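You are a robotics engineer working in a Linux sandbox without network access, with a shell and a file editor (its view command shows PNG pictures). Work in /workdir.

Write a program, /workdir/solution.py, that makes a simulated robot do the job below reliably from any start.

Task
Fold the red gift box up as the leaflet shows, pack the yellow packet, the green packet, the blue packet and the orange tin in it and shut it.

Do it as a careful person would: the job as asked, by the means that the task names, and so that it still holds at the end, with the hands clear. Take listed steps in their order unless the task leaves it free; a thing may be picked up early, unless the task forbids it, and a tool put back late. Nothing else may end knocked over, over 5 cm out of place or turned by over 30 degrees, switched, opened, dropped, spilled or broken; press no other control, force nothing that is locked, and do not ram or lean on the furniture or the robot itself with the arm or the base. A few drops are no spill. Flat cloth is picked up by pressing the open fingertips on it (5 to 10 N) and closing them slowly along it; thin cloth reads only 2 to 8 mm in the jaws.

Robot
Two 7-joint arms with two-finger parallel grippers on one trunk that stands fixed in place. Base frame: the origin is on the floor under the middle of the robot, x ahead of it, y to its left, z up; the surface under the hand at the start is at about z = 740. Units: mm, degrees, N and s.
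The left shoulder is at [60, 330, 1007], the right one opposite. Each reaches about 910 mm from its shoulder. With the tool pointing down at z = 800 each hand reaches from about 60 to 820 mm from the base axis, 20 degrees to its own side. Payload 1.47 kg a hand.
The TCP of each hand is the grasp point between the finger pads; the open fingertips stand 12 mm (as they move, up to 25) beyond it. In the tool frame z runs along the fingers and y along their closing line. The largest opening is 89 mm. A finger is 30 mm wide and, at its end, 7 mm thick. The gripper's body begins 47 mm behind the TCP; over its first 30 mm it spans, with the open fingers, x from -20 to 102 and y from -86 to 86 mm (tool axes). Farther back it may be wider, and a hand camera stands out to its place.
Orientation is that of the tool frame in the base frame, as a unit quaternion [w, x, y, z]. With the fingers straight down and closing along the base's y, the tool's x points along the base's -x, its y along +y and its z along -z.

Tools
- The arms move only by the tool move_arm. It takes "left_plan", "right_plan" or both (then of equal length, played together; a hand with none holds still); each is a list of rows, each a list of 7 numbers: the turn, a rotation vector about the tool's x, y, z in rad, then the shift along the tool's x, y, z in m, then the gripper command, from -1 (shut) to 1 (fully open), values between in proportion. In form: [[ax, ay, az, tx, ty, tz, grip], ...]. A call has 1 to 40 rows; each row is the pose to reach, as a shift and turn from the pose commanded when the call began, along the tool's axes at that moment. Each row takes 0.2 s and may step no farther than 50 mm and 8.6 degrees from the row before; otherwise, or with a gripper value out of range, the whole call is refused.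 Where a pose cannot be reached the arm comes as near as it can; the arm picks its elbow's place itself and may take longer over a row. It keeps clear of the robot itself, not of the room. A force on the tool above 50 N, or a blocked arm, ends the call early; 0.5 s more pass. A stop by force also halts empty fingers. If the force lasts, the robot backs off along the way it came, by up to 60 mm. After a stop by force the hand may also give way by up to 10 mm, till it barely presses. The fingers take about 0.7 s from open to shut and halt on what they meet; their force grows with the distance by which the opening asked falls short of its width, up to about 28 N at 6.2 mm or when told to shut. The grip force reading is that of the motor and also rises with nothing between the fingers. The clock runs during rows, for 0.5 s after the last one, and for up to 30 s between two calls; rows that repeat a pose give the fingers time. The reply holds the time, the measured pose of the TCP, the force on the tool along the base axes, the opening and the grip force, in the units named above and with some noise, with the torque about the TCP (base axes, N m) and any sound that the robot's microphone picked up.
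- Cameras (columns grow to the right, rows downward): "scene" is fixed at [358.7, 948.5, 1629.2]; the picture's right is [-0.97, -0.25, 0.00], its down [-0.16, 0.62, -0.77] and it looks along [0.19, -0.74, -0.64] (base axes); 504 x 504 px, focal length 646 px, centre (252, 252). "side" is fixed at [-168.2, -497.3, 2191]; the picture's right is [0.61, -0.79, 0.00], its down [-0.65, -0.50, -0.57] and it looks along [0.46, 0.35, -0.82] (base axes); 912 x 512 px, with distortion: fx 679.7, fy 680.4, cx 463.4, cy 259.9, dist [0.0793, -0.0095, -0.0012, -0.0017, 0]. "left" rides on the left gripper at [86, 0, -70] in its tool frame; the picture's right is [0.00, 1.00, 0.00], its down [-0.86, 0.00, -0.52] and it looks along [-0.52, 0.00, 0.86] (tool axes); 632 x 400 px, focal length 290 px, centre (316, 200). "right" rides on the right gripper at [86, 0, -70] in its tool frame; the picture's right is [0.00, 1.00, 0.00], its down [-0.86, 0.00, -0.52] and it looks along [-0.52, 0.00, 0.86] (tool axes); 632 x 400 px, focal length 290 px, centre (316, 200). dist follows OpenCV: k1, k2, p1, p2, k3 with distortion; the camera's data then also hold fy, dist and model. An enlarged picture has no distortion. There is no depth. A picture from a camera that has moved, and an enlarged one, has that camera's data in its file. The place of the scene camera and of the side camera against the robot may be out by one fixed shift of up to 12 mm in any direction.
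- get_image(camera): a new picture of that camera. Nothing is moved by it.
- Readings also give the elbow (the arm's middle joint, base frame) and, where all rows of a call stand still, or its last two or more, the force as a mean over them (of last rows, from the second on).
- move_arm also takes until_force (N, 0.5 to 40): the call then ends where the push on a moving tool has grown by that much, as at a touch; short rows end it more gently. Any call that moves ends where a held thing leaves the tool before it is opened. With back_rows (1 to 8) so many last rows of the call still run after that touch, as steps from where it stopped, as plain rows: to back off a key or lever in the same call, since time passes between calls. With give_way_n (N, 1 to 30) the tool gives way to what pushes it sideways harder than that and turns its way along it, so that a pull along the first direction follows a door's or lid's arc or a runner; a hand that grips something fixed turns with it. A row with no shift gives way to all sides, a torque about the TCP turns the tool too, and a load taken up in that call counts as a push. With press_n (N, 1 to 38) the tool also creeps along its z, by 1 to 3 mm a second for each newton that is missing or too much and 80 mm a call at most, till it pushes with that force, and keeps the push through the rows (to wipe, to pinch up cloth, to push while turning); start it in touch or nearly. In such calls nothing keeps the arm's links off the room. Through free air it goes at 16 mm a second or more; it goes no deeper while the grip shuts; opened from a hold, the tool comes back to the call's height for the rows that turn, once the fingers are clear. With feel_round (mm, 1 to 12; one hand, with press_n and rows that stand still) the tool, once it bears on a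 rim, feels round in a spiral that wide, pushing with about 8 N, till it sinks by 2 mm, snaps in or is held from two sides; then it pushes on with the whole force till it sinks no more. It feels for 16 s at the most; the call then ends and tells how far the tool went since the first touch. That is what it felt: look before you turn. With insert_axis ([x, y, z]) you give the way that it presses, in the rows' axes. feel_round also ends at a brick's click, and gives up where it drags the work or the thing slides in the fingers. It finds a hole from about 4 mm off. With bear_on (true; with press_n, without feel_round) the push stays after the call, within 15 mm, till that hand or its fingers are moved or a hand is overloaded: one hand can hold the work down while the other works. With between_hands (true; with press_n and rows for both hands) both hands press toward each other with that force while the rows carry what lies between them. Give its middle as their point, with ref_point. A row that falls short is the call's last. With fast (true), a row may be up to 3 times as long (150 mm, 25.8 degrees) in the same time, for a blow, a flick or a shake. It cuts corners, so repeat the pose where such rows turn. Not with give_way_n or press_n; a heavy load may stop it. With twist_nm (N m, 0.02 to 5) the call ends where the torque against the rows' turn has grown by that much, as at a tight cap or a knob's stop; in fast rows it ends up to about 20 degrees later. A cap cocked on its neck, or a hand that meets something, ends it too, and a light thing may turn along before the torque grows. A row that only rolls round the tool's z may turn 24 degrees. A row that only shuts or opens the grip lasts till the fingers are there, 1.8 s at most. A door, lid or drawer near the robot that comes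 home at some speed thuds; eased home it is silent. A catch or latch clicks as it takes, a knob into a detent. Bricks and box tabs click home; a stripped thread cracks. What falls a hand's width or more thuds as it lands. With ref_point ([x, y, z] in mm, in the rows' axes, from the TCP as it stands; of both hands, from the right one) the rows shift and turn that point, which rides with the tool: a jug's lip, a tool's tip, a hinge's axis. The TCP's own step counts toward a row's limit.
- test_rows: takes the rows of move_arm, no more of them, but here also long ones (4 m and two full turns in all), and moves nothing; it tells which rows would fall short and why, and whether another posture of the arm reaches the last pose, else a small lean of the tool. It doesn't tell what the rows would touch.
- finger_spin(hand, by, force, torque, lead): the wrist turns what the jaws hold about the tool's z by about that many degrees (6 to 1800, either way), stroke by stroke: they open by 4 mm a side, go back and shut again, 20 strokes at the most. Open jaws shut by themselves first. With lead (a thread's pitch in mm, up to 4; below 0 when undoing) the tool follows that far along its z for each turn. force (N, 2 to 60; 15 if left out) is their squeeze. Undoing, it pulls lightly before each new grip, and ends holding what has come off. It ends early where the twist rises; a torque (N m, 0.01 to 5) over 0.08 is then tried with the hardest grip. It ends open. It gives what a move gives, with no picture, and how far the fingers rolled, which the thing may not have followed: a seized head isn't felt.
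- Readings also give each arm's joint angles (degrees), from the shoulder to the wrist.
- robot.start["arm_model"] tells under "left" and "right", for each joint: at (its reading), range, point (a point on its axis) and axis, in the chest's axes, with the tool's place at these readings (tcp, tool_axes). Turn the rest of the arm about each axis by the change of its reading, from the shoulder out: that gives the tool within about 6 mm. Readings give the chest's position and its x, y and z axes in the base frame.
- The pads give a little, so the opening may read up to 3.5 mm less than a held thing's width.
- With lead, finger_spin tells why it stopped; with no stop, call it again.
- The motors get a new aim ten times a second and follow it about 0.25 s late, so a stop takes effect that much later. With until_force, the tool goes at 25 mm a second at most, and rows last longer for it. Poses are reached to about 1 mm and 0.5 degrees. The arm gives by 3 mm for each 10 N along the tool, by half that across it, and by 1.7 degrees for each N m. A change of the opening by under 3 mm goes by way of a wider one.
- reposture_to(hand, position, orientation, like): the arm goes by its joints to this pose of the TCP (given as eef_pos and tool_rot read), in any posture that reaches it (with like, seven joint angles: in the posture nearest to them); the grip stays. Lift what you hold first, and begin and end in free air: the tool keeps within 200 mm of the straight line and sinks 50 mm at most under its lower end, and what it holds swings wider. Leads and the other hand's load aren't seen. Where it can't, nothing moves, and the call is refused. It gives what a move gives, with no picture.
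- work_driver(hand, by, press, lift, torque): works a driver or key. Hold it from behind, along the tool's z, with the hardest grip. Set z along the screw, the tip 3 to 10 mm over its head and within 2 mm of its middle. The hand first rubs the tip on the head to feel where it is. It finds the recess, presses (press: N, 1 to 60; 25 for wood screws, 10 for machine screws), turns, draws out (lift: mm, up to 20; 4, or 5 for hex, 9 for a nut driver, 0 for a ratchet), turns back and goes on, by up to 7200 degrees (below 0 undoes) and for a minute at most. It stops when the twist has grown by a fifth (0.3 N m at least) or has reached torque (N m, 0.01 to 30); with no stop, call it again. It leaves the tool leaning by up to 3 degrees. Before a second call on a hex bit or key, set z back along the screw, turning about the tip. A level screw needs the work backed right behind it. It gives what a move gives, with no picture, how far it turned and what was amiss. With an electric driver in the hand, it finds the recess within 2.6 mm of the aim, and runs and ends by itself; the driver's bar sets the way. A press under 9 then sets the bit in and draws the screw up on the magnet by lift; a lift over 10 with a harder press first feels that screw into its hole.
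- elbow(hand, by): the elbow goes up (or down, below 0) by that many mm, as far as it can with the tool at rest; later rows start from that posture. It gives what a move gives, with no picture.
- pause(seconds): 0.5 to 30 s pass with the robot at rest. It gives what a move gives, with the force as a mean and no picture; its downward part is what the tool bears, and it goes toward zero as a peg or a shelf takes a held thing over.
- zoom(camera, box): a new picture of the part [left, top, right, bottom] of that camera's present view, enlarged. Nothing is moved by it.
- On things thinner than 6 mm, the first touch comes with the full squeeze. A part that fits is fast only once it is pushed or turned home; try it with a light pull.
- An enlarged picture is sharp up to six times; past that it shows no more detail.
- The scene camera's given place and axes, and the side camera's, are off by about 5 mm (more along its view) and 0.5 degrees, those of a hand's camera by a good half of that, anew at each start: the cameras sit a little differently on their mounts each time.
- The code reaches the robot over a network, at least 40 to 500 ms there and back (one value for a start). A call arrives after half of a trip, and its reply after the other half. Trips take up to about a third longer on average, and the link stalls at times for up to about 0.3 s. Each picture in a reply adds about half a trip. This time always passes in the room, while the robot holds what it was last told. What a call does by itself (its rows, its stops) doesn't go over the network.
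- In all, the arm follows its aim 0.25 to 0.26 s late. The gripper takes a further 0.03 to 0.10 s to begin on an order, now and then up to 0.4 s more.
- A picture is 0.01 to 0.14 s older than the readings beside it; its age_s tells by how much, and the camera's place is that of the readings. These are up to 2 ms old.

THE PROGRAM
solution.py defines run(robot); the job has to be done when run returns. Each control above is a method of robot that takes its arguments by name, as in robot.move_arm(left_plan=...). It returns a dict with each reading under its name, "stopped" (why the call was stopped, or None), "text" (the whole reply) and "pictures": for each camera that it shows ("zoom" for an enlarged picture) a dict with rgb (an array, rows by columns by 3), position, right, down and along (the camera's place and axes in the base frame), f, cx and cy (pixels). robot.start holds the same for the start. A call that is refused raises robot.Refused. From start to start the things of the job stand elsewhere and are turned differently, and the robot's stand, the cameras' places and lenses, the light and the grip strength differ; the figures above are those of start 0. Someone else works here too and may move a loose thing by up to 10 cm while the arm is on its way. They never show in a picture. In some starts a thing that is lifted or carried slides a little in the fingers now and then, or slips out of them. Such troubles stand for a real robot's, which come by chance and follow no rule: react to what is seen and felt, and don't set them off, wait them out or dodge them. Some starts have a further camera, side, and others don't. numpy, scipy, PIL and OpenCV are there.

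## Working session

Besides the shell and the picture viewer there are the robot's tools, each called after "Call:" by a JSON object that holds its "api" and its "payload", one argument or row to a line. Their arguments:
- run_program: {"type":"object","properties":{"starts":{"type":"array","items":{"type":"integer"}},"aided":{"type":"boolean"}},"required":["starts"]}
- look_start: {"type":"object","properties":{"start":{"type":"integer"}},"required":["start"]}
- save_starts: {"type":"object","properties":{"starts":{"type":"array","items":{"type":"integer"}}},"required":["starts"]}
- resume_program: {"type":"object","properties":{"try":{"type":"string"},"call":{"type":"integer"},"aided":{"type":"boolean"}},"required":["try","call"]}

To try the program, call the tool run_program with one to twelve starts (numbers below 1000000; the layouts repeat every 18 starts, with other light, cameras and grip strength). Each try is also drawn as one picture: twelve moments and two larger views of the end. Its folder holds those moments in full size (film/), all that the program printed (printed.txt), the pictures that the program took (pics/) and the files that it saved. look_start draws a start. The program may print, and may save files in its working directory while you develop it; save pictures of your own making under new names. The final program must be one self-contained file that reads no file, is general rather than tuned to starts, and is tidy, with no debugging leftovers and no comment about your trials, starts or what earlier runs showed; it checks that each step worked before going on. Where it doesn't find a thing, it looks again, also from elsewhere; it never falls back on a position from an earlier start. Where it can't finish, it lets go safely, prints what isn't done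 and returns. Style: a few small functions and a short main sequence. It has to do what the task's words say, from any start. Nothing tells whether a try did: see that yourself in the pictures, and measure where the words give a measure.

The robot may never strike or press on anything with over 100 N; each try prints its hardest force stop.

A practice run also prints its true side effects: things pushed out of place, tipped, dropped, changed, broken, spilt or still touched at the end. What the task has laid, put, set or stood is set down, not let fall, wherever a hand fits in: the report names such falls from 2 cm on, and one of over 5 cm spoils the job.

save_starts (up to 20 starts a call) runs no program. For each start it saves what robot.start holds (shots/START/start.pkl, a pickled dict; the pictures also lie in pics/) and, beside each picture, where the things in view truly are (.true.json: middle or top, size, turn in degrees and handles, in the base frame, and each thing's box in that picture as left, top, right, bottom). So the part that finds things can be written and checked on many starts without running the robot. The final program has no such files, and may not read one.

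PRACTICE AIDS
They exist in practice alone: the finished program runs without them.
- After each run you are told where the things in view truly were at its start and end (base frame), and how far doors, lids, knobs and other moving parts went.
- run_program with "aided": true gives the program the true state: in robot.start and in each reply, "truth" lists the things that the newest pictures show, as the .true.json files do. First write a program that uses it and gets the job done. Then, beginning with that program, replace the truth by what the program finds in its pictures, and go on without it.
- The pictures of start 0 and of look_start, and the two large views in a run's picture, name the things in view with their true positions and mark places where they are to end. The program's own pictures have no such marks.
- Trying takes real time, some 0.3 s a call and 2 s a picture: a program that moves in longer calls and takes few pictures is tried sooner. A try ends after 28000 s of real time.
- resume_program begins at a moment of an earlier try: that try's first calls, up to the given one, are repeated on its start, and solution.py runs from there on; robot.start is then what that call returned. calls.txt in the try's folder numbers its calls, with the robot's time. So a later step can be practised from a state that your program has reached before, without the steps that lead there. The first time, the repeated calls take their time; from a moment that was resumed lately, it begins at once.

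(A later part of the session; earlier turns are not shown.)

```bash
cd /workdir && cat src/c_look.py src/d_tray.py
```

```text
# ---------------------------------------------------------------- finding things

BLANK = [outline for _, _, _, outline in PANELS.values()]
Table = namedtuple("Table", "edge clutter")


def park(rig, side, ahead=0, aside=180):
    """Takes a hand up beside the box, from where its camera sees all of it."""
    rig.lift(side, 120)
    way, here = Way(np.array([side * aside, ahead, 200]), tool(side, 270)), rig.told(side)
    if np.linalg.norm(here.tip - way.tip) > 25 or (here.rot.inv() * way.rot).magnitude() > 0.2:
        rig.travel(side, way)


def overview(rig, shift):
    views = []
    for yaw, ahead, z, back in ((0, 400, 310, 10), (180, 570, 250, -8), (270, 520, 300, 0)):
        for side in HAND:
            rig.travel(side, Way((side * 185 - 80 + shift, ahead, z), tool(side, yaw, 0, back), 89))
        views += [rig.view(side) for side in HAND]
    return views


def calibrate(rig, views, pose):
    """Fits the flat blank and the seat of both cameras to pictures from all round."""
    def model(values):
        rig.mount[LEFT][:], rig.mount[RIGHT][:] = values[3:9], values[9:]
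        return box_faces(values[:3], {})

    spread = np.array([20, 20, 10] + [0.4, 0.4, 0.4, 4, 4, 4] * 2)
    values, fit = match_edges(views, "red", model, np.r_[pose, np.zeros(12)], spread)
    model(values)
    return values[:3], fit


def find_goods(views, name, z=0):
    """The pose of a packet or of the tin in these pictures, or None."""
    pose, score = spot(views, name, [GOODS[name]], z + GOODS_HEIGHT, [0] if name == "orange" else range(0, 180, 10))
    if score < 0.45:
        return None
    model, spread = lambda values: goods_faces(name, values, z), np.array([5, 5, 8])
    pose, fit = match_edges(views, name, model, match_area(views, name, model, pose, spread), spread, (3, 3))
    return pose if fit > 0.4 else None


def note_goods(rig, views):
    """Brings the poses of the goods up to date; gives the names of those that were seen."""
    found = {name: find_goods(views, name) for name in GOODS}
    rig.goods.update({name: pose for name, pose in found.items() if pose is not None})
    return [name for name, pose in found.items() if pose is not None]


def map_table(views, known):
    """The table's front edge, and the cells taken by things other than the known ones."""
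    bare = sum(view.from_above(view.bare(), 0) for view in views)
    seen = sum(view.from_above(~view.dark, 0) for view in views)
    free = (bare > 0.45 * np.maximum(seen, 1)) | footprint(known, 16)
    edge = MAP_X[np.argmax(free.mean(1) > 0.5)] - 6
    free[MAP_X < edge + 20] = True
    return Table(edge, cv2.morphologyEx(np.uint8(~free), cv2.MORPH_OPEN, np.ones((3, 3))))


def survey(rig):
    """Finds the blank, the goods and the free table."""
    for shift in (0, -90, 90):
        views = overview(rig, shift)
        pose, fit = calibrate(rig, views, spot(views, "red", BLANK, 3, range(-180, 180, 5))[0])
        note_goods(rig, views)
        if fit > 0.7 and len(rig.goods) == len(GOODS):
            rig.table = map_table(views, box_faces(pose, {}) + goods_footprints(rig))
            return pose
    raise Failed("the blank and the goods were not all found")


def goods_footprints(rig):
    return [goods_faces(name, pose, 0)[0] for name, pose in rig.goods.items()]


def fit_box(views, pose, folds, loose):
    """The box's pose and the angles of the loose creases, from near these values; None if nothing fits."""
    def model(values):
        return box_faces(values[:3], {**folds, **dict(zip(loose, values[3:]))})

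    start = np.r_[pose, [folds.get(name, 0) for name in loose]]
    for mm, degrees in ((6, 3), (40, 15)):
        spread = np.r_[mm, mm, degrees, [18] * len(loose)]
        values, fit = match_edges(views, "red", model, match_area(views, "red", model, start, spread), spread, (6, 4, 3))
        if fit > 0.55:
            return values
    return None


def look(rig, *loose, sides=(LEFT, RIGHT), pose=None, aside=180):
    """Measures the box's pose and the angles of the loose creases with these hands' cameras."""
    for ahead in (0, -70, 70):
        for side in sides:
            park(rig, side, ahead, aside)
        rig.views = [rig.view(side) for side in sides]
        values = fit_box(rig.views, rig.box if pose is None else pose, rig.folds, loose)
        if values is not None:
            rig.folds.update(zip(loose, values[3:]))
            if pose is None:
                rig.box = values[:3]
            return values[:3]
    raise Failed("the box is not seen as it should be")


# ---------------------------------------------------------------- making room

def rectangle(left, right, front, back):
    return np.array([(left, front), (right, front), (right, back), (left, back)])


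def crowding(cells, outlines, turn):
    """For each place of the box, how much these outlines on it run into the cells or come near them."""
    nearness = np.float32(np.clip(1 - distance_to(cells) / 24, 0, 1) ** 3)
    return cv2.filter2D(nearness, -1, stamp(outlines, turn, 400), borderType=cv2.BORDER_REPLICATE)


def route(rig, pose, outlines, finger_room, nearest_x):
    """Poses that lead the box, clear of other things, to a roomy place with its lid away from the robot."""
    clutter, goods = rig.table.clutter, footprint(goods_footprints(rig), 0)
    x, y = np.meshgrid(MAP_X, MAP_Y, indexing="ij")
    turns = pose[2] + wrap(-90 - pose[2]) * np.clip(np.linspace(-0.2, 1.3, 31), 0, 1)
    steps = np.array([(i, j) for i in range(-4, 5) for j in range(-4, 5)])
    cost, choices = np.where(np.hypot(x - pose[0], y - pose[1]) < CELL, 0, np.inf).astype(np.float32), []
    for turn in turns[1:]:
        options = np.array([np.roll(cost, step, (0, 1)) + 0.3 * int(step @ step) for step in steps])
        choices.append(options.argmin(0))
        cost = options.min(0) + 4 * crowding(clutter, outlines, turn) + 2 * crowding(goods, outlines, turn)
        cost[x < rig.table.edge + 80] += 300
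    cost += 8 * crowding(goods | clutter, outlines + finger_room, -90) + crowding(clutter, [rectangle(0, 300, -120, 130)], -90)
    cost += 1.5 * abs(x - nearest_x) + 1000 * (x < nearest_x - CELL) + ((y - 110) / 12) ** 2
    cell, poses = np.array(np.unravel_index(cost.argmin(), cost.shape)), []
    for turn, choice in zip(turns[:0:-1], choices[::-1]):
        poses.append([MAP_X[cell[0]], MAP_Y[cell[1]], turn])
        cell = cell - steps[choice[tuple(cell)]]
    return np.array(poses[::-1])


def carried(rig, way, start, end):
    """Where a waypoint gets to when it rides on a thing that slides from one pose to another."""
    tip = from_base(rig.box, to_base(end, from_base(start, to_base(rig.box, way.tip))))
    return Way(tip, spin(EZ, end[2] - start[2]) * way.rot)


def drag(rig, pose, poses):
    """Slides the flat blank through these poses under the fingertips of both hands.
    The farther apart they press, the less they slip."""
    def room(pair):
        left, right = (np.array([to_base(p, spot) for p in (pose, *poses)]) for spot in pair)
        reach = max(np.hypot(left[:, 0] - 60, left[:, 1] - 330).max(), np.hypot(right[:, 0] - 60, right[:, 1] + 330).max())
        inside = min(left[:, 0].min(), right[:, 0].min()) - rig.table.edge
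        return min((left - right)[:, 1].min() - 140, inside - 25, 700 - reach, 0) + 0.1 * np.linalg.norm(left[0] - right[0])

    spots = [(side * x, y, 3) for side in HAND for x, y in ((65, -148), (127, -92), (127, 0), (127, 92), (115, 195))]
    rig.box = np.array([*pose[:2], -90 - (poses[-1][2] - pose[2]) / 2])
    down = {side: Way(from_base(rig.box, to_base(pose, spot)), tool(side, 270, 5), 0)
            for side, spot in zip(HAND, max(permutations(spots, 2), key=room))}
    rig.move({side: [way._replace(tip=way.tip + h * EZ) for h in (100, 12)] for side, way in down.items()})
    rig.move({side: [way._replace(tip=way.tip - 2 * EZ)] for side, way in down.items()}, speed=20)
    rig.move({side: [carried(rig, way._replace(tip=rig.told(side).tip), pose, end) for end in poses] for side, way in down.items()},
             speed=45, turn=15, press_n=7)
    rig.move({side: [Way(rig.told(side).tip + h * EZ) for h in (10, 20, 130)] for side in HAND}, speed=60)
    rig.box = np.array([*poses[-1][:2], -90])


def square_blank(rig, pose):
    """Turns and shifts the blank till it lies wholly on the table, within reach, with room round it."""
    finger_room = [rectangle(-185, 185, -25, 25), rectangle(-10, 50, -215, 0)]
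    nearest_x = max(rig.table.edge + 205, 450)
    for _ in range(9):
        rig.box = np.array([*pose[:2], -90])
        pose = look(rig, pose=pose)
        note_goods(rig, rig.views)
        poses = route(rig, pose, BLANK, finger_room, nearest_x)
        if np.linalg.norm(poses[-1][:2] - pose[:2]) < 10 and abs(wrap(pose[2] + 90)) < 3:
            rig.box = np.array([*pose[:2], wrap(pose[2])])
            return
        poses = poses[abs(poses[:, 2] - pose[2]) < 42]
        drag(rig, pose, poses)
        pose = poses[-1]
    raise Failed("the blank could not be laid straight")


# ---------------------------------------------------------------- folding the tray

def until(done, act, what, tries=3):
    """Repeats an action till its check passes."""
    for _ in range(tries):
        if done():
            return
        act()
    if not done():
        raise Failed(what)


def bear_down(rig, side, force):
    """Keeps pressing down with this force, and takes out any sideways pull."""
    for share in (0.5, 1, 1):
        pull = rig.force(side) * [1, 1, 0]
        rig.go(side, *[Way(rig.told(side).tip + GIVE * pull)] * 4, press_n=share * force, bear_on=True)


def hold_floor(rig, side, x=55, y=0, out=8, back=6, force=27):
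    """Pins the floor to the table with shut fingertips; the other hand then looks where the box is."""
    for _ in range(3):
        park(rig, side)
        rig.go(side, Way((side * x, y, 100), tool(side, 270, out, back), 0), Way((side * x, y, 14)))
        rig.go(side, Way((side * x, y, -5)), speed=15, until_force=3)
        if rig.at(side).tip[2] < 10:
            bear_down(rig, side, force)
        look(rig, sides=[-side])
        if np.linalg.norm(rig.at(side).tip - (side * x, y, 3)) < 10 and rig.force(side)[2] > force / 2:
            return
    raise Failed("the box could not be held down")


def let_go(rig, *loose):
    """Takes both hands off the box and measures it."""
    for side in HAND:
        park(rig, side)
    look(rig, *loose)


def prise(rig, side, origin, out, edge, yaw, top, push, roll):
    """Bends a flat panel up by the friction of a finger pad that is pushed against its cut edge.
    edge(angle) is that edge's distance along out from the origin, and its height."""
    def pad(distance, z, lean=0):
        rot = spin(np.cross(out, EZ), lean - 3.6) * tool(side, yaw)
        return Way(origin + out * distance + EZ * z - jaw_axis(rot, out) * 85 / 2, rot, 85)

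    def lifted(angle, preload):
        (c, s), (distance, z) = cs(angle), edge(angle)
        return pad(distance - preload * c, max(-3, z - 1.5 - 0.7 * preload * s), roll * angle)

    def load(angle):
        c, s = cs(angle)
        return rig.force(side) @ (c * out + s * EZ)

    rim = edge(0)[0]
    for height in (100, 40, 40, 40):
        rig.lift(side, height)
        rig.go(side, pad(rim + 8, height), pad(rim + 8, 24))
        rig.go(side, pad(rim + 8, -5), speed=20, until_force=2)
        if rig.at(side).tip[2] > 10:
            return False
        preload = 8
        rig.go(side, pad(rim + 6, -3), pad(rim - preload, -3), speed=25)
        for _ in range(3):
            if abs(load(0) - push) > 2:
                preload += np.clip((push - load(0)) / 1.1, -3, 5)
                rig.go(side, pad(rim - preload, -3), speed=25)
        rig.go(side, *[lifted(angle, preload) for angle in range(4, 21, 4)], speed=25)
        if load(14) > 3:
            preload += np.clip((push - 1 - load(14)) / 1.1, -2, 4)
            rig.go(side, *[lifted(angle, preload) for angle in range(20, top + 1, 5)], speed=25)
        if load(top) > 2.5:
            rig.go(side, *[lifted(angle, 0) for angle in range(top - 5, 14, -10)], pad(rim + 8, edge(15)[1] - 5), speed=60)
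            return True
    return False


def fold_side(rig, side):
    """Folds a side well past upright, since it springs back, while the other hand holds the floor."""
    out, crease, rot = side * EX, side * 101.5 * EX, tool(side, 180, 3)

    def pushing(angle, lead):
        (c, s), gap = cs(angle), np.interp(angle, [60, 110], [85, 35])
        overlap = np.interp(angle, [15, 90], [8, 10])
        radius, sink = (49, overlap) if angle <= 90 else (49 - overlap, 0)
        pad = crease + out * (radius * c + 1.5 * s - lead) + EZ * max(1, 1.5 + radius * s - 1.5 * c - sink)
        return Way(pad - jaw_axis(rot, out) * gap / 2, rot, gap)

    hold_floor(rig, -side)
    if rig.folds.get(("side", side), 0) > 12:
        rig.go(side, pushing(10, -8)._replace(tip=pushing(10, -8).tip + 100 * EZ))
    elif not prise(rig, side, crease, out, lambda a: (49 * cs(a)[0], 1.5 + 49 * cs(a)[1]), 180, 45, 12.5, 0.2):
        return let_go(rig, ("side", side))
    angles = [*range(15, 60, 5), *range(60, 141, 10)]
    rig.go(side, pushing(10, -8), *[pushing(a, np.interp(a, [15, 50], [4, 1])) for a in angles], speed=50)
    rig.pause(12)
    rig.go(side, *[pushing(a, -2) for a in range(130, 59, -10)], speed=80)
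    rig.folds["side", side] = 80
    let_go(rig, ("side", side))


def sweep_ear(rig, side, end):
    """Sweeps an ear of an upright side inward with shut fingers; end is -1 for the front, +1 for the back."""
    def pushing(angle, away=0, z=24):
        (c, s), offset = cs(angle), 16.5 + away
        return Way((side * (103 - 40 * s + offset * c), end * (66 + 40 * c + offset * s), z), tool(side, 270), 0)

    rig.go(side, pushing(0, 14, 100), pushing(0, 14))
    rig.go(side, *[pushing(a) for a in (*range(0, 91, 15), 100, 112, 125, 137, 150)], speed=60)
    rig.pause(4)
    rig.go(side, *[pushing(a) for a in range(150, 59, -15)], speed=80)
    if end < 0:
        rig.go(side, pushing(20), Way((side * 135, -70, 30)), Way((side * 132, -40, 30)))
        rig.go(side, Way((side * 116, -40, 30)), Way((side * 132, -40, 30)), speed=30)
    rig.lift(side)


def fold_front_ear(rig, side):
    hold_floor(rig, -side)
    sweep_ear(rig, side, -1)
    rig.folds["front ear", side] = 85
    let_go(rig, ("front ear", side), ("side", side))


def front_strip(front, ridge, inner, along, outside):
    """(Y, Z) of a point along the inner wall and off its middle plane, at these angles of the three creases."""
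    point, total = np.array([-69, 1.5]), 0
    for angle, length in ((front, 49), (ridge, 7), (inner, along)):
        total += angle
        c, s = cs(total)
        point = point + length * np.array([-c, s])
    return point - outside * np.array([s, c])


def roll_front(rig):
    """Raises the front wall and rolls the inner wall over the ears, between the right hand's fingers."""
    def rolling(front, ridge, inner, back, gap=None, slack=0, outside=5.5):
        rot = tool(RIGHT, 270, 0, back)
        jaw = jaw_axis(rot, EY)
        pad = np.array([25, *front_strip(front, ridge, inner, 34, outside)]) - 3.5 * jaw + 3.5 * rot.apply(EZ)
        gap = (pad[1] + 70.5) / jaw[1] + slack if gap is None else gap
        return Way(pad - jaw * gap / 2, rot, gap)

    hold_floor(rig, LEFT, 62, 25, 10, 18, 30)
    if not prise(rig, RIGHT, -10 * EX, -EY, lambda a: front_strip(0, 0.52 * a, 0.48 * a, 46.5, 0) * [-1, 1], 270, 80, 12, 0.3):
        return False
    rig.lift(RIGHT, 60)
    rig.go(RIGHT, Way((25, -195, 60), tool(RIGHT, 270), 0), Way((25, -190, 10), tool(RIGHT, 270, 0, -20)))
    curls = {a: np.interp(a, [0, 15, 90], [14, 25, 30]) for a in range(0, 41, 10)}
    rig.go(RIGHT, *[rolling(a, curl, curl, -20, 0, outside=12 - 0.1625 * a) for a, curl in curls.items()],
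           *[rolling(a, 30, 30, -20, gap) for a, gap in ((50, 10), (60, 25), (70, 40), (83, 55))], speed=50)
    rig.go(RIGHT, *[rolling(*pose, slack=slack) for *pose, slack in (
        (84, 38, 38, -20, 21), (84, 46, 45, -20, 19), (84, 53, 52, -20, 15), (85, 58, 56, -20, 9),
        (87, 64, 61, -17, 1), (89, 71, 67, -14, 0))], speed=40)
    return True


def squeeze_front(rig):
    """Shuts the fingers on both walls. Unless the ears still hold the inner wall up, its tabs
    drag on the floor, and it has to be squeezed at its foot."""
    z = 6 if rig.at(RIGHT).tip[2] < 33 else 15
    rig.go(RIGHT, Way((25, -55, 17), tool(RIGHT, 270), 32), Way((25, -55, z)), speed=30)
    rig.go(RIGHT, Way((25, -65.5, z), gap=8), STAY, STAY, speed=20)


def press_ridge(rig, places, out, force):
    """Presses the top of the front wall with the shut fingers of each hand in {side: distance from the middle}."""
    for side, x in places.items():
        rig.lift(side, 90)
        rig.go(side, Way((side * x, -64.5, 90), tool(side, 270, out), 0), Way((side * x, -64.5, 66)))
        rig.go(side, Way((side * x, -64.5, 45)), speed=15, until_force=3)
    for share in (0.4, 0.7, 1, 1):
        rig.move({s: [Way(rig.told(s).tip + GIVE * (rig.force(s) - share * force * EZ)), STAY] for s in places}, speed=20)
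    rig.move({side: [Way(rig.told(side).tip + 45 * EZ)] for side in places}, speed=40)


def lock_front(rig):
    """Makes the double front wall and presses its tabs into the slots."""
    if roll_front(rig):
        for _ in range(3):
            squeeze_front(rig)
            press_ridge(rig, {LEFT: 72}, 22, 36)
            if rig.gap(RIGHT) < 13:
                break
        rig.go(RIGHT, Way(gap=30 if rig.gap(RIGHT) < 13 else 85))
        rig.folds.update({"front": 90, "ridge": 85, "inner": 95})
        rig.folds.update({(name, side): 89 for name in ("side", "front ear") for side in HAND})
    let_go(rig, "front")
    if rig.folds["front"] > 75:
        press_ridge(rig, {LEFT: 62, RIGHT: 62}, 14, 36)
        let_go(rig, "front")


def grip_wall(rig, side):
    """Pinches the double front wall, with the wrist leaning out of the other hand's way."""
    rot, grip = tool(side, 270, 35), np.array([side * 25, -65.5, 24])
    for _ in range(3):
        park(rig, side)
        rig.go(side, Way(grip - 90 * rot.apply(EZ), rot, 40), Way(grip))
        rig.go(side, Way(gap=0), STAY, STAY)
        if 6 < rig.gap(side) < 16:
            return
        back_out(rig, side)
        let_go(rig)
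    raise Failed("the front wall could not be gripped")


def back_out(rig, side, gap=36, distance=70):
    """Opens the fingers and draws them back along their length."""
    rig.go(side, Way(gap=gap), STAY)
    here = rig.told(side)
    rig.go(side, Way(here.tip - distance * here.rot.apply(EZ)))


def slide(rig, outlines):
    """Slides the tray, held by its wall in the right hand, near to the robot."""
    note_goods(rig, rig.views)
    poses = route(rig, rig.box, outlines, [], max(rig.table.edge + 90, 420))
    rig.go(RIGHT, *[carried(rig, rig.told(RIGHT), rig.box, pose) for pose in poses[2::3]], speed=60, turn=20)
    rig.box = poses[-1]


def fold_back_ear(rig, side):
    grip_wall(rig, -side)
    if side == LEFT:
        slide(rig, [PANELS[name][3] for name in ("floor", "back", "lid", "flap", ("wing", LEFT), ("wing", RIGHT))])
    look(rig, sides=[side])
    sweep_ear(rig, side, 1)
    back_out(rig, -side)
    rig.folds["back ear", side] = 85
    let_go(rig, ("back ear", side))


def fold_each(rig, name, act, least):
    """Folds the left and the right one of a pair of panels until each stays at the least angle."""
    for side in HAND:
        until(lambda: rig.folds.get((name, side), 0) > least, lambda: act(rig, side), f"the {HAND[side]} {name} does not stay folded")


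def fold_tray(rig):
    fold_each(rig, "side", fold_side, 70)
    fold_each(rig, "front ear", fold_front_ear, 68)
    until(lambda: rig.folds.get("front", 0) > 80 and rig.clicks > 0, lambda: lock_front(rig), "the front wall is not locked")
    fold_each(rig, "back ear", fold_back_ear, 68)
```

```bash
cd /workdir && cat src/e_lid.py src/f_pack.py src/g_main.py
```

```text
# ---------------------------------------------------------------- folding and shutting the lid

LID = ("back", "lid", "flap")
WINGS = (("wing", LEFT), ("wing", RIGHT))
UPRIGHT = (68, 24, 0)


def lid_frame(back, lid):
    """The middle of the flap's crease, the way up along the lid, and the way from it into the box."""
    up = np.array([0, *cs(back + lid)])
    return np.array([0, 69, 1.5]) + 49 * np.array([0, *cs(back)]) + 128.5 * up, up, np.cross(EX, up)


def along_panel(side, angle, out, yaw=270):
    """Fingers pointing down along a panel that stands at this angle to the table."""
    return spin(EX, angle - 90) * tool(side, yaw, out)


def raise_back(rig):
    """Tips the tray so that a finger gets under the flap, and sweeps the back wall upright."""
    def tipped(tilt, point):
        return spin(EX, tilt).apply(point + 70.5 * EY) - 70.5 * EY

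    def holding(tilt):
        return Way(tipped(tilt, holder.tip), spin(EX, tilt) * holder.rot)

    def pushing(back, lid, tilt=0, aside=0, off=0):
        c, s = cs(tilt + back + lid)
        tip = tipped(tilt, lid_frame(back, lid)[0]) - (86 + aside) * EX
        tip += (12 - 22 * s) * np.array([0, c, s]) + (30 * max(c, 0) + 14 * s + off) * np.array([0, s, -c])
        return Way(tip, tool(LEFT, 270, 38), 0)

    grip_wall(rig, RIGHT)
    look(rig, sides=[LEFT])
    holder, beside = rig.told(RIGHT), pushing(0, 0, 20, 60)
    rig.go(RIGHT, holding(10), holding(20), turn=20)
    rig.travel(LEFT, beside._replace(tip=beside.tip + 60 * EZ))
    rig.go(LEFT, pushing(0, 0, 20, 40, 14), pushing(0, 0, 20, 0, 14), speed=80)
    rig.move({LEFT: [pushing(0, 0, 20), pushing(16, 3, 10), pushing(32, 6)], RIGHT: [holding(t) for t in (20, 10, 0)]},
             speed=60, turn=12)
    rig.go(LEFT, *[pushing(*folds) for folds in ((46, 8), (60, 10), (75, 12), (90, 14), (90, 24), (90, 33))], speed=80)
    rig.pause(5)
    rig.go(LEFT, pushing(80, 24), pushing(65, 20), pushing(50, 16), pushing(42, 14, off=10), pushing(42, 14, 0, 50, 10), speed=100)
    back_out(rig, RIGHT)
    rig.folds.update(back=46, lid=16)
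    let_go(rig, *LID)


def pinching(side, back, lid, flap, along):
    """Fingers astride the flap, their tips this far from its crease; below 0 they reach on over the lid."""
    angle = back + lid + flap
    return Way(lid_frame(back, lid)[0] + side * 42 * EX + along * np.array([0, *cs(angle)]), along_panel(side, angle, 10), 0)


def pinch_lid(rig, side, folds, along, shut_at=None):
    """Comes down over the flap and shuts on it; tells whether there is card between the fingers."""
    above, way = pinching(side, *folds, 50).tip, pinching(side, *folds, along)
    rig.travel(side, Way(above + side * 110 * EX, along_panel(side, max(sum(folds), 80), 10), 56))
    rig.go(side, Way(above), Way(way.tip), speed=100)
    rig.go(side, pinching(side, *shut_at, along) if shut_at else Way(gap=0), STAY, STAY, speed=50)
    return 1.5 < rig.gap(side) < 6


def sweep_wing(rig, side):
    """Sweeps a wing almost flat against the upright lid, which the other hand holds."""
    def pushing(angle, radius=30, off=8.5):
        c, s = cs(angle)
        tip = hinge + radius * (side * c * EX + s * inward) + off * (side * s * EX - c * inward)
        return Way(tip, along_panel(side, sum(UPRIGHT), 45, 90), 0)

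    look(rig, "back", "lid", sides=[side])
    _, up, inward = lid_frame(*UPRIGHT[:2])
    hinge = rig.at(-side).tip * [0, 1, 1] + side * 97 * EX - 37 * up
    rig.travel(side, pushing(0, 85, 25)._replace(tip=pushing(0, 85, 25).tip + 40 * up))
    rig.go(side, pushing(0, 70, 25), pushing(0, 34, 25))
    rig.go(side, *[pushing(a, np.interp(a, [30, 90], [34, 30])) for a in range(0, 166, 15)], speed=50)
    rig.pause(5)
    rig.go(side, *[pushing(a, off=13.5) for a in range(150, 59, -15)], pushing(60, 40, 35), speed=80)
    rig.go(side, Way(pushing(60, 50, 75).tip + 40 * up))
    rig.folds["wing", side] = 92


def measure_wings(rig):
    """The wings stand out against the table only when seen from the front."""
    rig.travel(LEFT, Way((-20, 20, 230), tool(LEFT, 0, 0, -20), 0))
    values = fit_box(rig.views + [rig.view(LEFT)], rig.box, rig.folds, ("back", "lid", *WINGS))
    rig.folds.update(zip(WINGS, (0, 0) if values is None else values[5:]))


def fold_wings(rig):
    """Holds the lid upright by its top and sweeps each wing that needs it; the hands take turns at holding."""
    grip_wall(rig, RIGHT)
    look(rig, "back", "lid", sides=[LEFT])
    held = pinch_lid(rig, LEFT, (rig.folds["back"], rig.folds["lid"], 0), -21, (52, 20, 0))
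    if held:
        rig.go(LEFT, pinching(LEFT, *UPRIGHT, -21), speed=80)
        rig.folds.update(zip(LID, UPRIGHT))
    back_out(rig, RIGHT)
    if held and rig.folds.get(("wing", RIGHT), 0) < 86:
        sweep_wing(rig, RIGHT)
    if held and rig.folds.get(("wing", LEFT), 0) < 86:
        for side in (RIGHT, LEFT):
            if not pinch_lid(rig, side, UPRIGHT, -21):
                raise Failed("the lid could not be passed from hand to hand")
            back_out(rig, -side, 44, 35)
            rig.go(-side, Way(rig.told(-side).tip - side * 110 * EX))
            if side == RIGHT:
                sweep_wing(rig, LEFT)
    if held:
        rig.go(LEFT, pinching(LEFT, 52, 20, 0, -21), speed=80)
        rig.folds.update(back=46, lid=15)
    rig.go(LEFT, Way(gap=56), STAY)
    rig.go(LEFT, Way(pinching(LEFT, 46, 15, 0, 55).tip, along_panel(LEFT, 80, 10)), speed=100)
    let_go(rig, *LID)
    measure_wings(rig)


def fold_flap(rig):
    """Pinches the flap and rolls it far over, laying the lid back to let the wrist turn."""
    grip_wall(rig, RIGHT)
    look(rig, "back", "lid", sides=[LEFT])
    if pinch_lid(rig, LEFT, [rig.folds[name] for name in LID], 14):
        rolls = ((36, 18, 45), (26, 14, 85), (16, 10, 120), (10, 8, 137))
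        rig.go(LEFT, *[pinching(LEFT, *folds, 14) for folds in rolls if folds[2] > rig.folds["flap"]], speed=100)
        rig.pause(5)
        rig.go(LEFT, pinching(LEFT, 20, 14, 112, 14), pinching(LEFT, 32, 18, 84, 14), speed=100)
        rig.folds.update(back=22, lid=15, flap=80)
    back_out(rig, LEFT, 38, 50)
    back_out(rig, RIGHT)
    let_go(rig, *LID)


def fold_lid(rig):
    until(lambda: rig.folds.get("back", 0) > 30, lambda: raise_back(rig), "the back wall is not up")
    until(lambda: min(rig.folds.get(wing, 0) for wing in WINGS) >= 83, lambda: fold_wings(rig), "the lid's wings do not stay folded")
    until(lambda: rig.folds["flap"] > 65, lambda: fold_flap(rig), "the lid's flap does not stay folded")


def shut_lid(rig):
    """The left hand pushes the lid over. The right one holds the front wall down and, as a shoehorn, leads the flap in."""
    def horn(lean, depth):
        return Way(np.array([45, -69, 52 - depth]) - 4.2 * np.array([0, *cs(lean)]), tool(RIGHT, 0, 0, -lean), 0)

    def behind(back, lid, off=15, up=-20):
        return Way(lid_frame(back, lid)[0] + [-50, off, up], tool(LEFT, 270, 15), 0)

    def pushing(angle, off, back=90):
        crease, up, inward = lid_frame(back, angle - back)
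        return Way(crease - 50 * EX - 23.5 * up - off * inward)

    def jammed():
        return np.linalg.norm(rig.force(LEFT)) > 9

    rest = rig.folds["back"], rig.folds["lid"]
    rig.travel(RIGHT, Way((45, -90, 120), tool(RIGHT, 0, 0, -20), 0))
    rig.go(RIGHT, horn(28, -10))
    rig.go(RIGHT, horn(28, 10), speed=15, until_force=3)
    rig.go(RIGHT, horn(28, 13), STAY, speed=20)
    rig.travel(LEFT, behind(*rest, 25, 70))
    rig.go(LEFT, behind(*rest, 25))
    rig.go(LEFT, *[behind(*folds) for folds in ((25, 16), (39, 20), (50, 24), (62, 28)) if sum(folds) > sum(rest)],
           pushing(105, 12, 75), pushing(118, 9, 88), pushing(130, 8), pushing(140, 7), pushing(148, 7), speed=70)
    if not jammed():
        rig.go(RIGHT, horn(20, 11), horn(12, 11), horn(3, 11), turn=15)
        rig.go(LEFT, pushing(154, 6), pushing(160, 6), pushing(167, 6), STAY, speed=20)
    if jammed():
        rig.go(LEFT, *[pushing(angle, 12) for angle in (140, 130, 118)], speed=60)
        rig.lift(LEFT, 230)
    else:
        rig.go(RIGHT, horn(3, -10), horn(20, -40), speed=40)
        rig.go(LEFT, pushing(174, 5), pushing(180, 5), pushing(184, 5), STAY, speed=20)
        rig.pause(3)
        rig.go(LEFT, Way(rig.told(LEFT).tip + 12 * EZ), speed=20)
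        rig.go(LEFT, Way(rig.told(LEFT).tip + [0, -50, 90]))
    rig.go(RIGHT, horn(20, -60))
    rig.folds.update(back=70, lid=55)
    let_go(rig, "back", "lid")


# ---------------------------------------------------------------- packing

# Places in the box (X, Y, turn) that leave room for the fingers, the wings and the flap.
SLOTS = {"yellow": [(0, 37, 0)], "green": [(-65, 1, 90), (-61, -8, 90)], "blue": [(65, 1, 90), (61, -8, 90)],
         "orange": [(0, -20, 0)]}
CARRY = 78 * EZ
Grasp = namedtuple("Grasp", "grip turn opening slot")


def edge_points(faces):
    return np.vstack([np.linspace(a, b, int(np.linalg.norm(b - a) / 4) + 2)
                      for face in faces for a, b in zip(face, np.roll(face, 1, 0))])


def clearance(way, points):
    """How near the fingers, the knuckles, the body and the camera come to any of the points."""
    x, y, z = way.rot.inv().apply(points - way.tip).T
    half = way.gap / 2
    blocks = ((-15, 15, half + 7, 0), (-15, 15, half + 13.5, 8.5), (-20, 20, half + 22, 43),
              (-27, 27, half + 45, 53), (-57, 110, 55, 85))
    return min(np.max([behind - x, x - before, abs(y) - width, z + height], 0).min(initial=99)
               for behind, before, width, height in blocks)


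def strain(rig, way):
    """By how much a waypoint is beyond the right arm's easy reach or its wrist's roll."""
    rot = rig.frame() * way.rot
    wrist = to_base(rig.box, way.tip + CARRY) - 295 * rot.apply(EZ) - [60, -330, 1007]
    roll = np.degrees(np.arctan2(wrist[1], wrist[0])) + yaw_of(RIGHT, spin(EZ, 90) * rot) - 180
    return max(np.linalg.norm(wrist) - 695, 0) + max(abs(roll) - 150, 0)


def grips(name):
    """Ways to hold a thing, in its own frame, each with a penalty. Leaning reaches farther."""
    holds = [(0, 50, 0)] if name == "orange" else [(yaw, width, shift) for yaw, width, most in ((0, 70, 6), (90, 44, 14))
                                                   for shift in (0, -most, most)]
    for (yaw, width, shift), lean, z in product(holds, (0, -12, 12, 22, 33), (3, 9)):
        rot = tool(RIGHT, yaw)
        tip = rot.apply(EX) * (shift + 0.2 * lean) + EZ * (z + 15 * abs(cs(lean)[1]))
        if tip[2] < 13:
            yield Way(tip, rot * spin(EY, lean), width), 0.12 * abs(lean) + 0.25 * abs(shift) + 0.6 * z


def over_goods(rig, name, grip, turn, opening):
    way = carried(rig, grip, rig.box, rig.goods[name] + [0, 0, turn])
    return way._replace(gap=grip.gap + opening)


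def in_slot(grip, slot):
    turned = spin(EZ, slot[2])
    return Way(turned.apply(grip.tip) + [*slot[:2], 3], turned * grip.rot, grip.gap + 7)


def plan_grasp(rig, name):
    """The grip that is in reach and keeps clearest of everything, both on the table and in the box."""
    others = [goods_faces(other, pose, 0)[0] for other, pose in rig.goods.items() if other != name]
    solid = from_base(rig.box, edge_points(box_faces(rig.box, rig.folds)[2::2] + others))
    solid = solid[solid[:, 2] > 6]
    cells = np.argwhere(rig.table.clutter[::2, ::2]) * 2 * CELL + [MAP_X[0], MAP_Y[0]]
    cells = cells[np.hypot(*(cells - rig.goods[name][:2]).T) < 220]
    clutter = from_base(rig.box, np.vstack([at_height(cells, TABLE + z) for z in (15, 60, 110, 160)]))
    turns = range(0, 360, 15 if name == "orange" else 180)

    def merit(way):
        return 3 * min(clearance(way, solid), 3) + min(clearance(way, solid), 8) - strain(rig, way)

    plans = []
    for grip, penalty in grips(name):
        take, turn, opening = max((merit(way) + 0.15 * min(clearance(way, clutter), 25) + 0.6 * opening, turn, opening)
                                  for turn in turns for opening in (9, 18)
                                  for way in [over_goods(rig, name, grip, turn, opening)])
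        put, slot = max((merit(in_slot(grip, slot)) - 2 * i, slot) for i, (x, y, angle) in enumerate(SLOTS[name])
                        for slot in [(x, y, angle + extra) for extra in turns])
        plans.append((take + put - penalty, Grasp(grip, turn, opening, slot)))
    return max(plans, key=lambda plan: plan[0])[1]


def raised(way):
    return way._replace(tip=way.tip + CARRY)


def look_down(rig, x, y):
    """The right hand's view straight down on a place; gives the names of the goods seen."""
    rig.lift(RIGHT, 150)
    rig.travel(RIGHT, Way((x + 60, y, 175), tool(RIGHT, 90, 24, -0.07 * max(y, 0)), 89))
    return note_goods(rig, [rig.view(RIGHT)])


def search(rig, name):
    """Looks for a thing in the box, where it was last seen, and round about."""
    x, y, _ = from_base(rig.box, [*rig.goods[name][:2], TABLE])
    if not any(name in look_down(rig, *place) for place in ((0, -20), (x, y), (220, 0), (220, 180), (360, 0), (360, 180))):
        raise Failed(f"the {name} one of the goods cannot be found")


def pick_up(rig, name):
    """Hovers over a thing until it is seen where it was expected, and takes it. Gives the grasp, or None."""
    for _ in range(4):
        grasp = plan_grasp(rig, name)
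        planned = over_goods(rig, name, *grasp[:3])
        rig.lift(RIGHT, 150)
        rig.travel(RIGHT, planned._replace(tip=planned.tip + 140 * EZ))
        rig.go(RIGHT, raised(planned))
        if name not in note_goods(rig, [rig.view(RIGHT)]):
            search(rig, name)
            continue
        way = min((over_goods(rig, name, grasp.grip, grasp.turn + flip, grasp.opening) for flip in (0, 180)),
                  key=lambda way: (way.rot.inv() * planned.rot).magnitude())
        if np.linalg.norm(way.tip - planned.tip) > 6 or (way.rot.inv() * planned.rot).magnitude() > 0.15:
            continue
        rig.go(RIGHT, way._replace(tip=way.tip + 26 * EZ))
        if not rig.go(RIGHT, way, until_force=4):
            rig.go(RIGHT, Way(gap=grasp.grip.gap), speed=30)
            rig.go(RIGHT, Way(gap=grasp.grip.gap - 12), STAY)
            if holds(rig, grasp):
                return grasp
            rig.go(RIGHT, way)
        rig.go(RIGHT, raised(way))
    return None


def holds(rig, grasp):
    return abs(rig.gap(RIGHT) - grasp.grip.gap + 1) < 5


def carry(rig, *ways):
    """Moves the right hand with its load, rolling the wrist the way that it can go."""
    here, path = rig.told(RIGHT), []
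    for way in ways:
        roll = yaw_of(RIGHT, way.rot) - yaw_of(RIGHT, here.rot)
        if abs(roll) > 120:
            path += [Way(here.tip + t * (way.tip - here.tip), spin(EZ, -roll * t) * here.rot) for t in (1 / 3, 2 / 3)]
        here = way
        path.append(Way(way.tip, way.rot))
    return not rig.go(RIGHT, *path, speed=110, carrying=True)


def set_down(rig, way):
    """Lowers the load till it touches, and lets go unless that is too high; tells whether it did."""
    rig.go(RIGHT, Way(way.tip - 5 * EZ), until_force=2.5, carrying=True)
    done = rig.at(RIGHT).tip[2] < way.tip[2] + 20
    if done:
        rig.go(RIGHT, Way(rig.at(RIGHT).tip, gap=way.gap), STAY)
    rig.go(RIGHT, Way(way.tip + CARRY), speed=80)
    return done


def put_in(rig, name):
    """Takes a thing round the lid and sets it into its place, or back where it was if something is in the way."""
    grasp = pick_up(rig, name)
    if grasp:
        origin, goal = rig.told(RIGHT)._replace(gap=grasp.grip.gap + 10), in_slot(grasp.grip, grasp.slot)
        beside = raised(goal)._replace(tip=np.array([min(max(origin.tip[0], 0), 190), 0, raised(goal).tip[2]]))
        if carry(rig, raised(origin), beside) and holds(rig, grasp):
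            look(rig, sides=[LEFT], aside=250)
            if carry(rig, raised(goal)) and holds(rig, grasp) and not set_down(rig, goal):
                carry(rig, beside, raised(origin))
        if holds(rig, grasp) and rig.opening[RIGHT] < grasp.grip.gap:
            set_down(rig, Way([*rig.told(RIGHT).tip[:2], origin.tip[2]], gap=origin.gap))
    search(rig, name)


def packed(rig, name):
    """Whether a thing lies in the box, clear of where the wings and the flap go."""
    x, y, _ = from_base(rig.box, goods_faces(name, rig.goods[name], 0)[0]).T
    return abs(x).max() < 93 and -54 < y.min() and y.max() < 67


def pack(rig):
    note_goods(rig, rig.views)
    park(rig, LEFT, aside=250)
    for name in 2 * list(GOODS):
        until(lambda: packed(rig, name), lambda: put_in(rig, name), f"the {name} one of the goods is not in the box", 4)
    let_go(rig, *LID)


# ---------------------------------------------------------------- the job

def shut(rig):
    def again():
        if rig.folds["flap"] < 65:
            fold_flap(rig)
        shut_lid(rig)

    until(lambda: rig.folds["back"] + rig.folds["lid"] > 175, again, "the lid does not stay shut")


def hands_off(rig):
    """Sets down whatever is carried and takes both hands away."""
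    for side in HAND:
        if rig.gap(side) > max(rig.opening[side] + 5, 35):
            rig.go(side, Way([*rig.told(side).tip[:2], 3]), until_force=3)
        back_out(rig, side, min(rig.gap(side) + 35, 89), 70)
    for side in HAND:
        park(rig, side)


def run(robot):
    rig = Rig(robot)
    steps = [("lay the blank straight", lambda rig: square_blank(rig, survey(rig))), ("fold the tray", fold_tray),
             ("fold the back wall and the lid", fold_lid), ("pack the goods", pack), ("shut the box", shut)]
    for i, (_, step) in enumerate(steps):
        try:
            step(rig)
        except (Failed, robot.Refused) as trouble:
            print(f"Stopped: {trouble}. Not done: {', '.join(what for what, _ in steps[i:])}.")
            return hands_off(rig)
```

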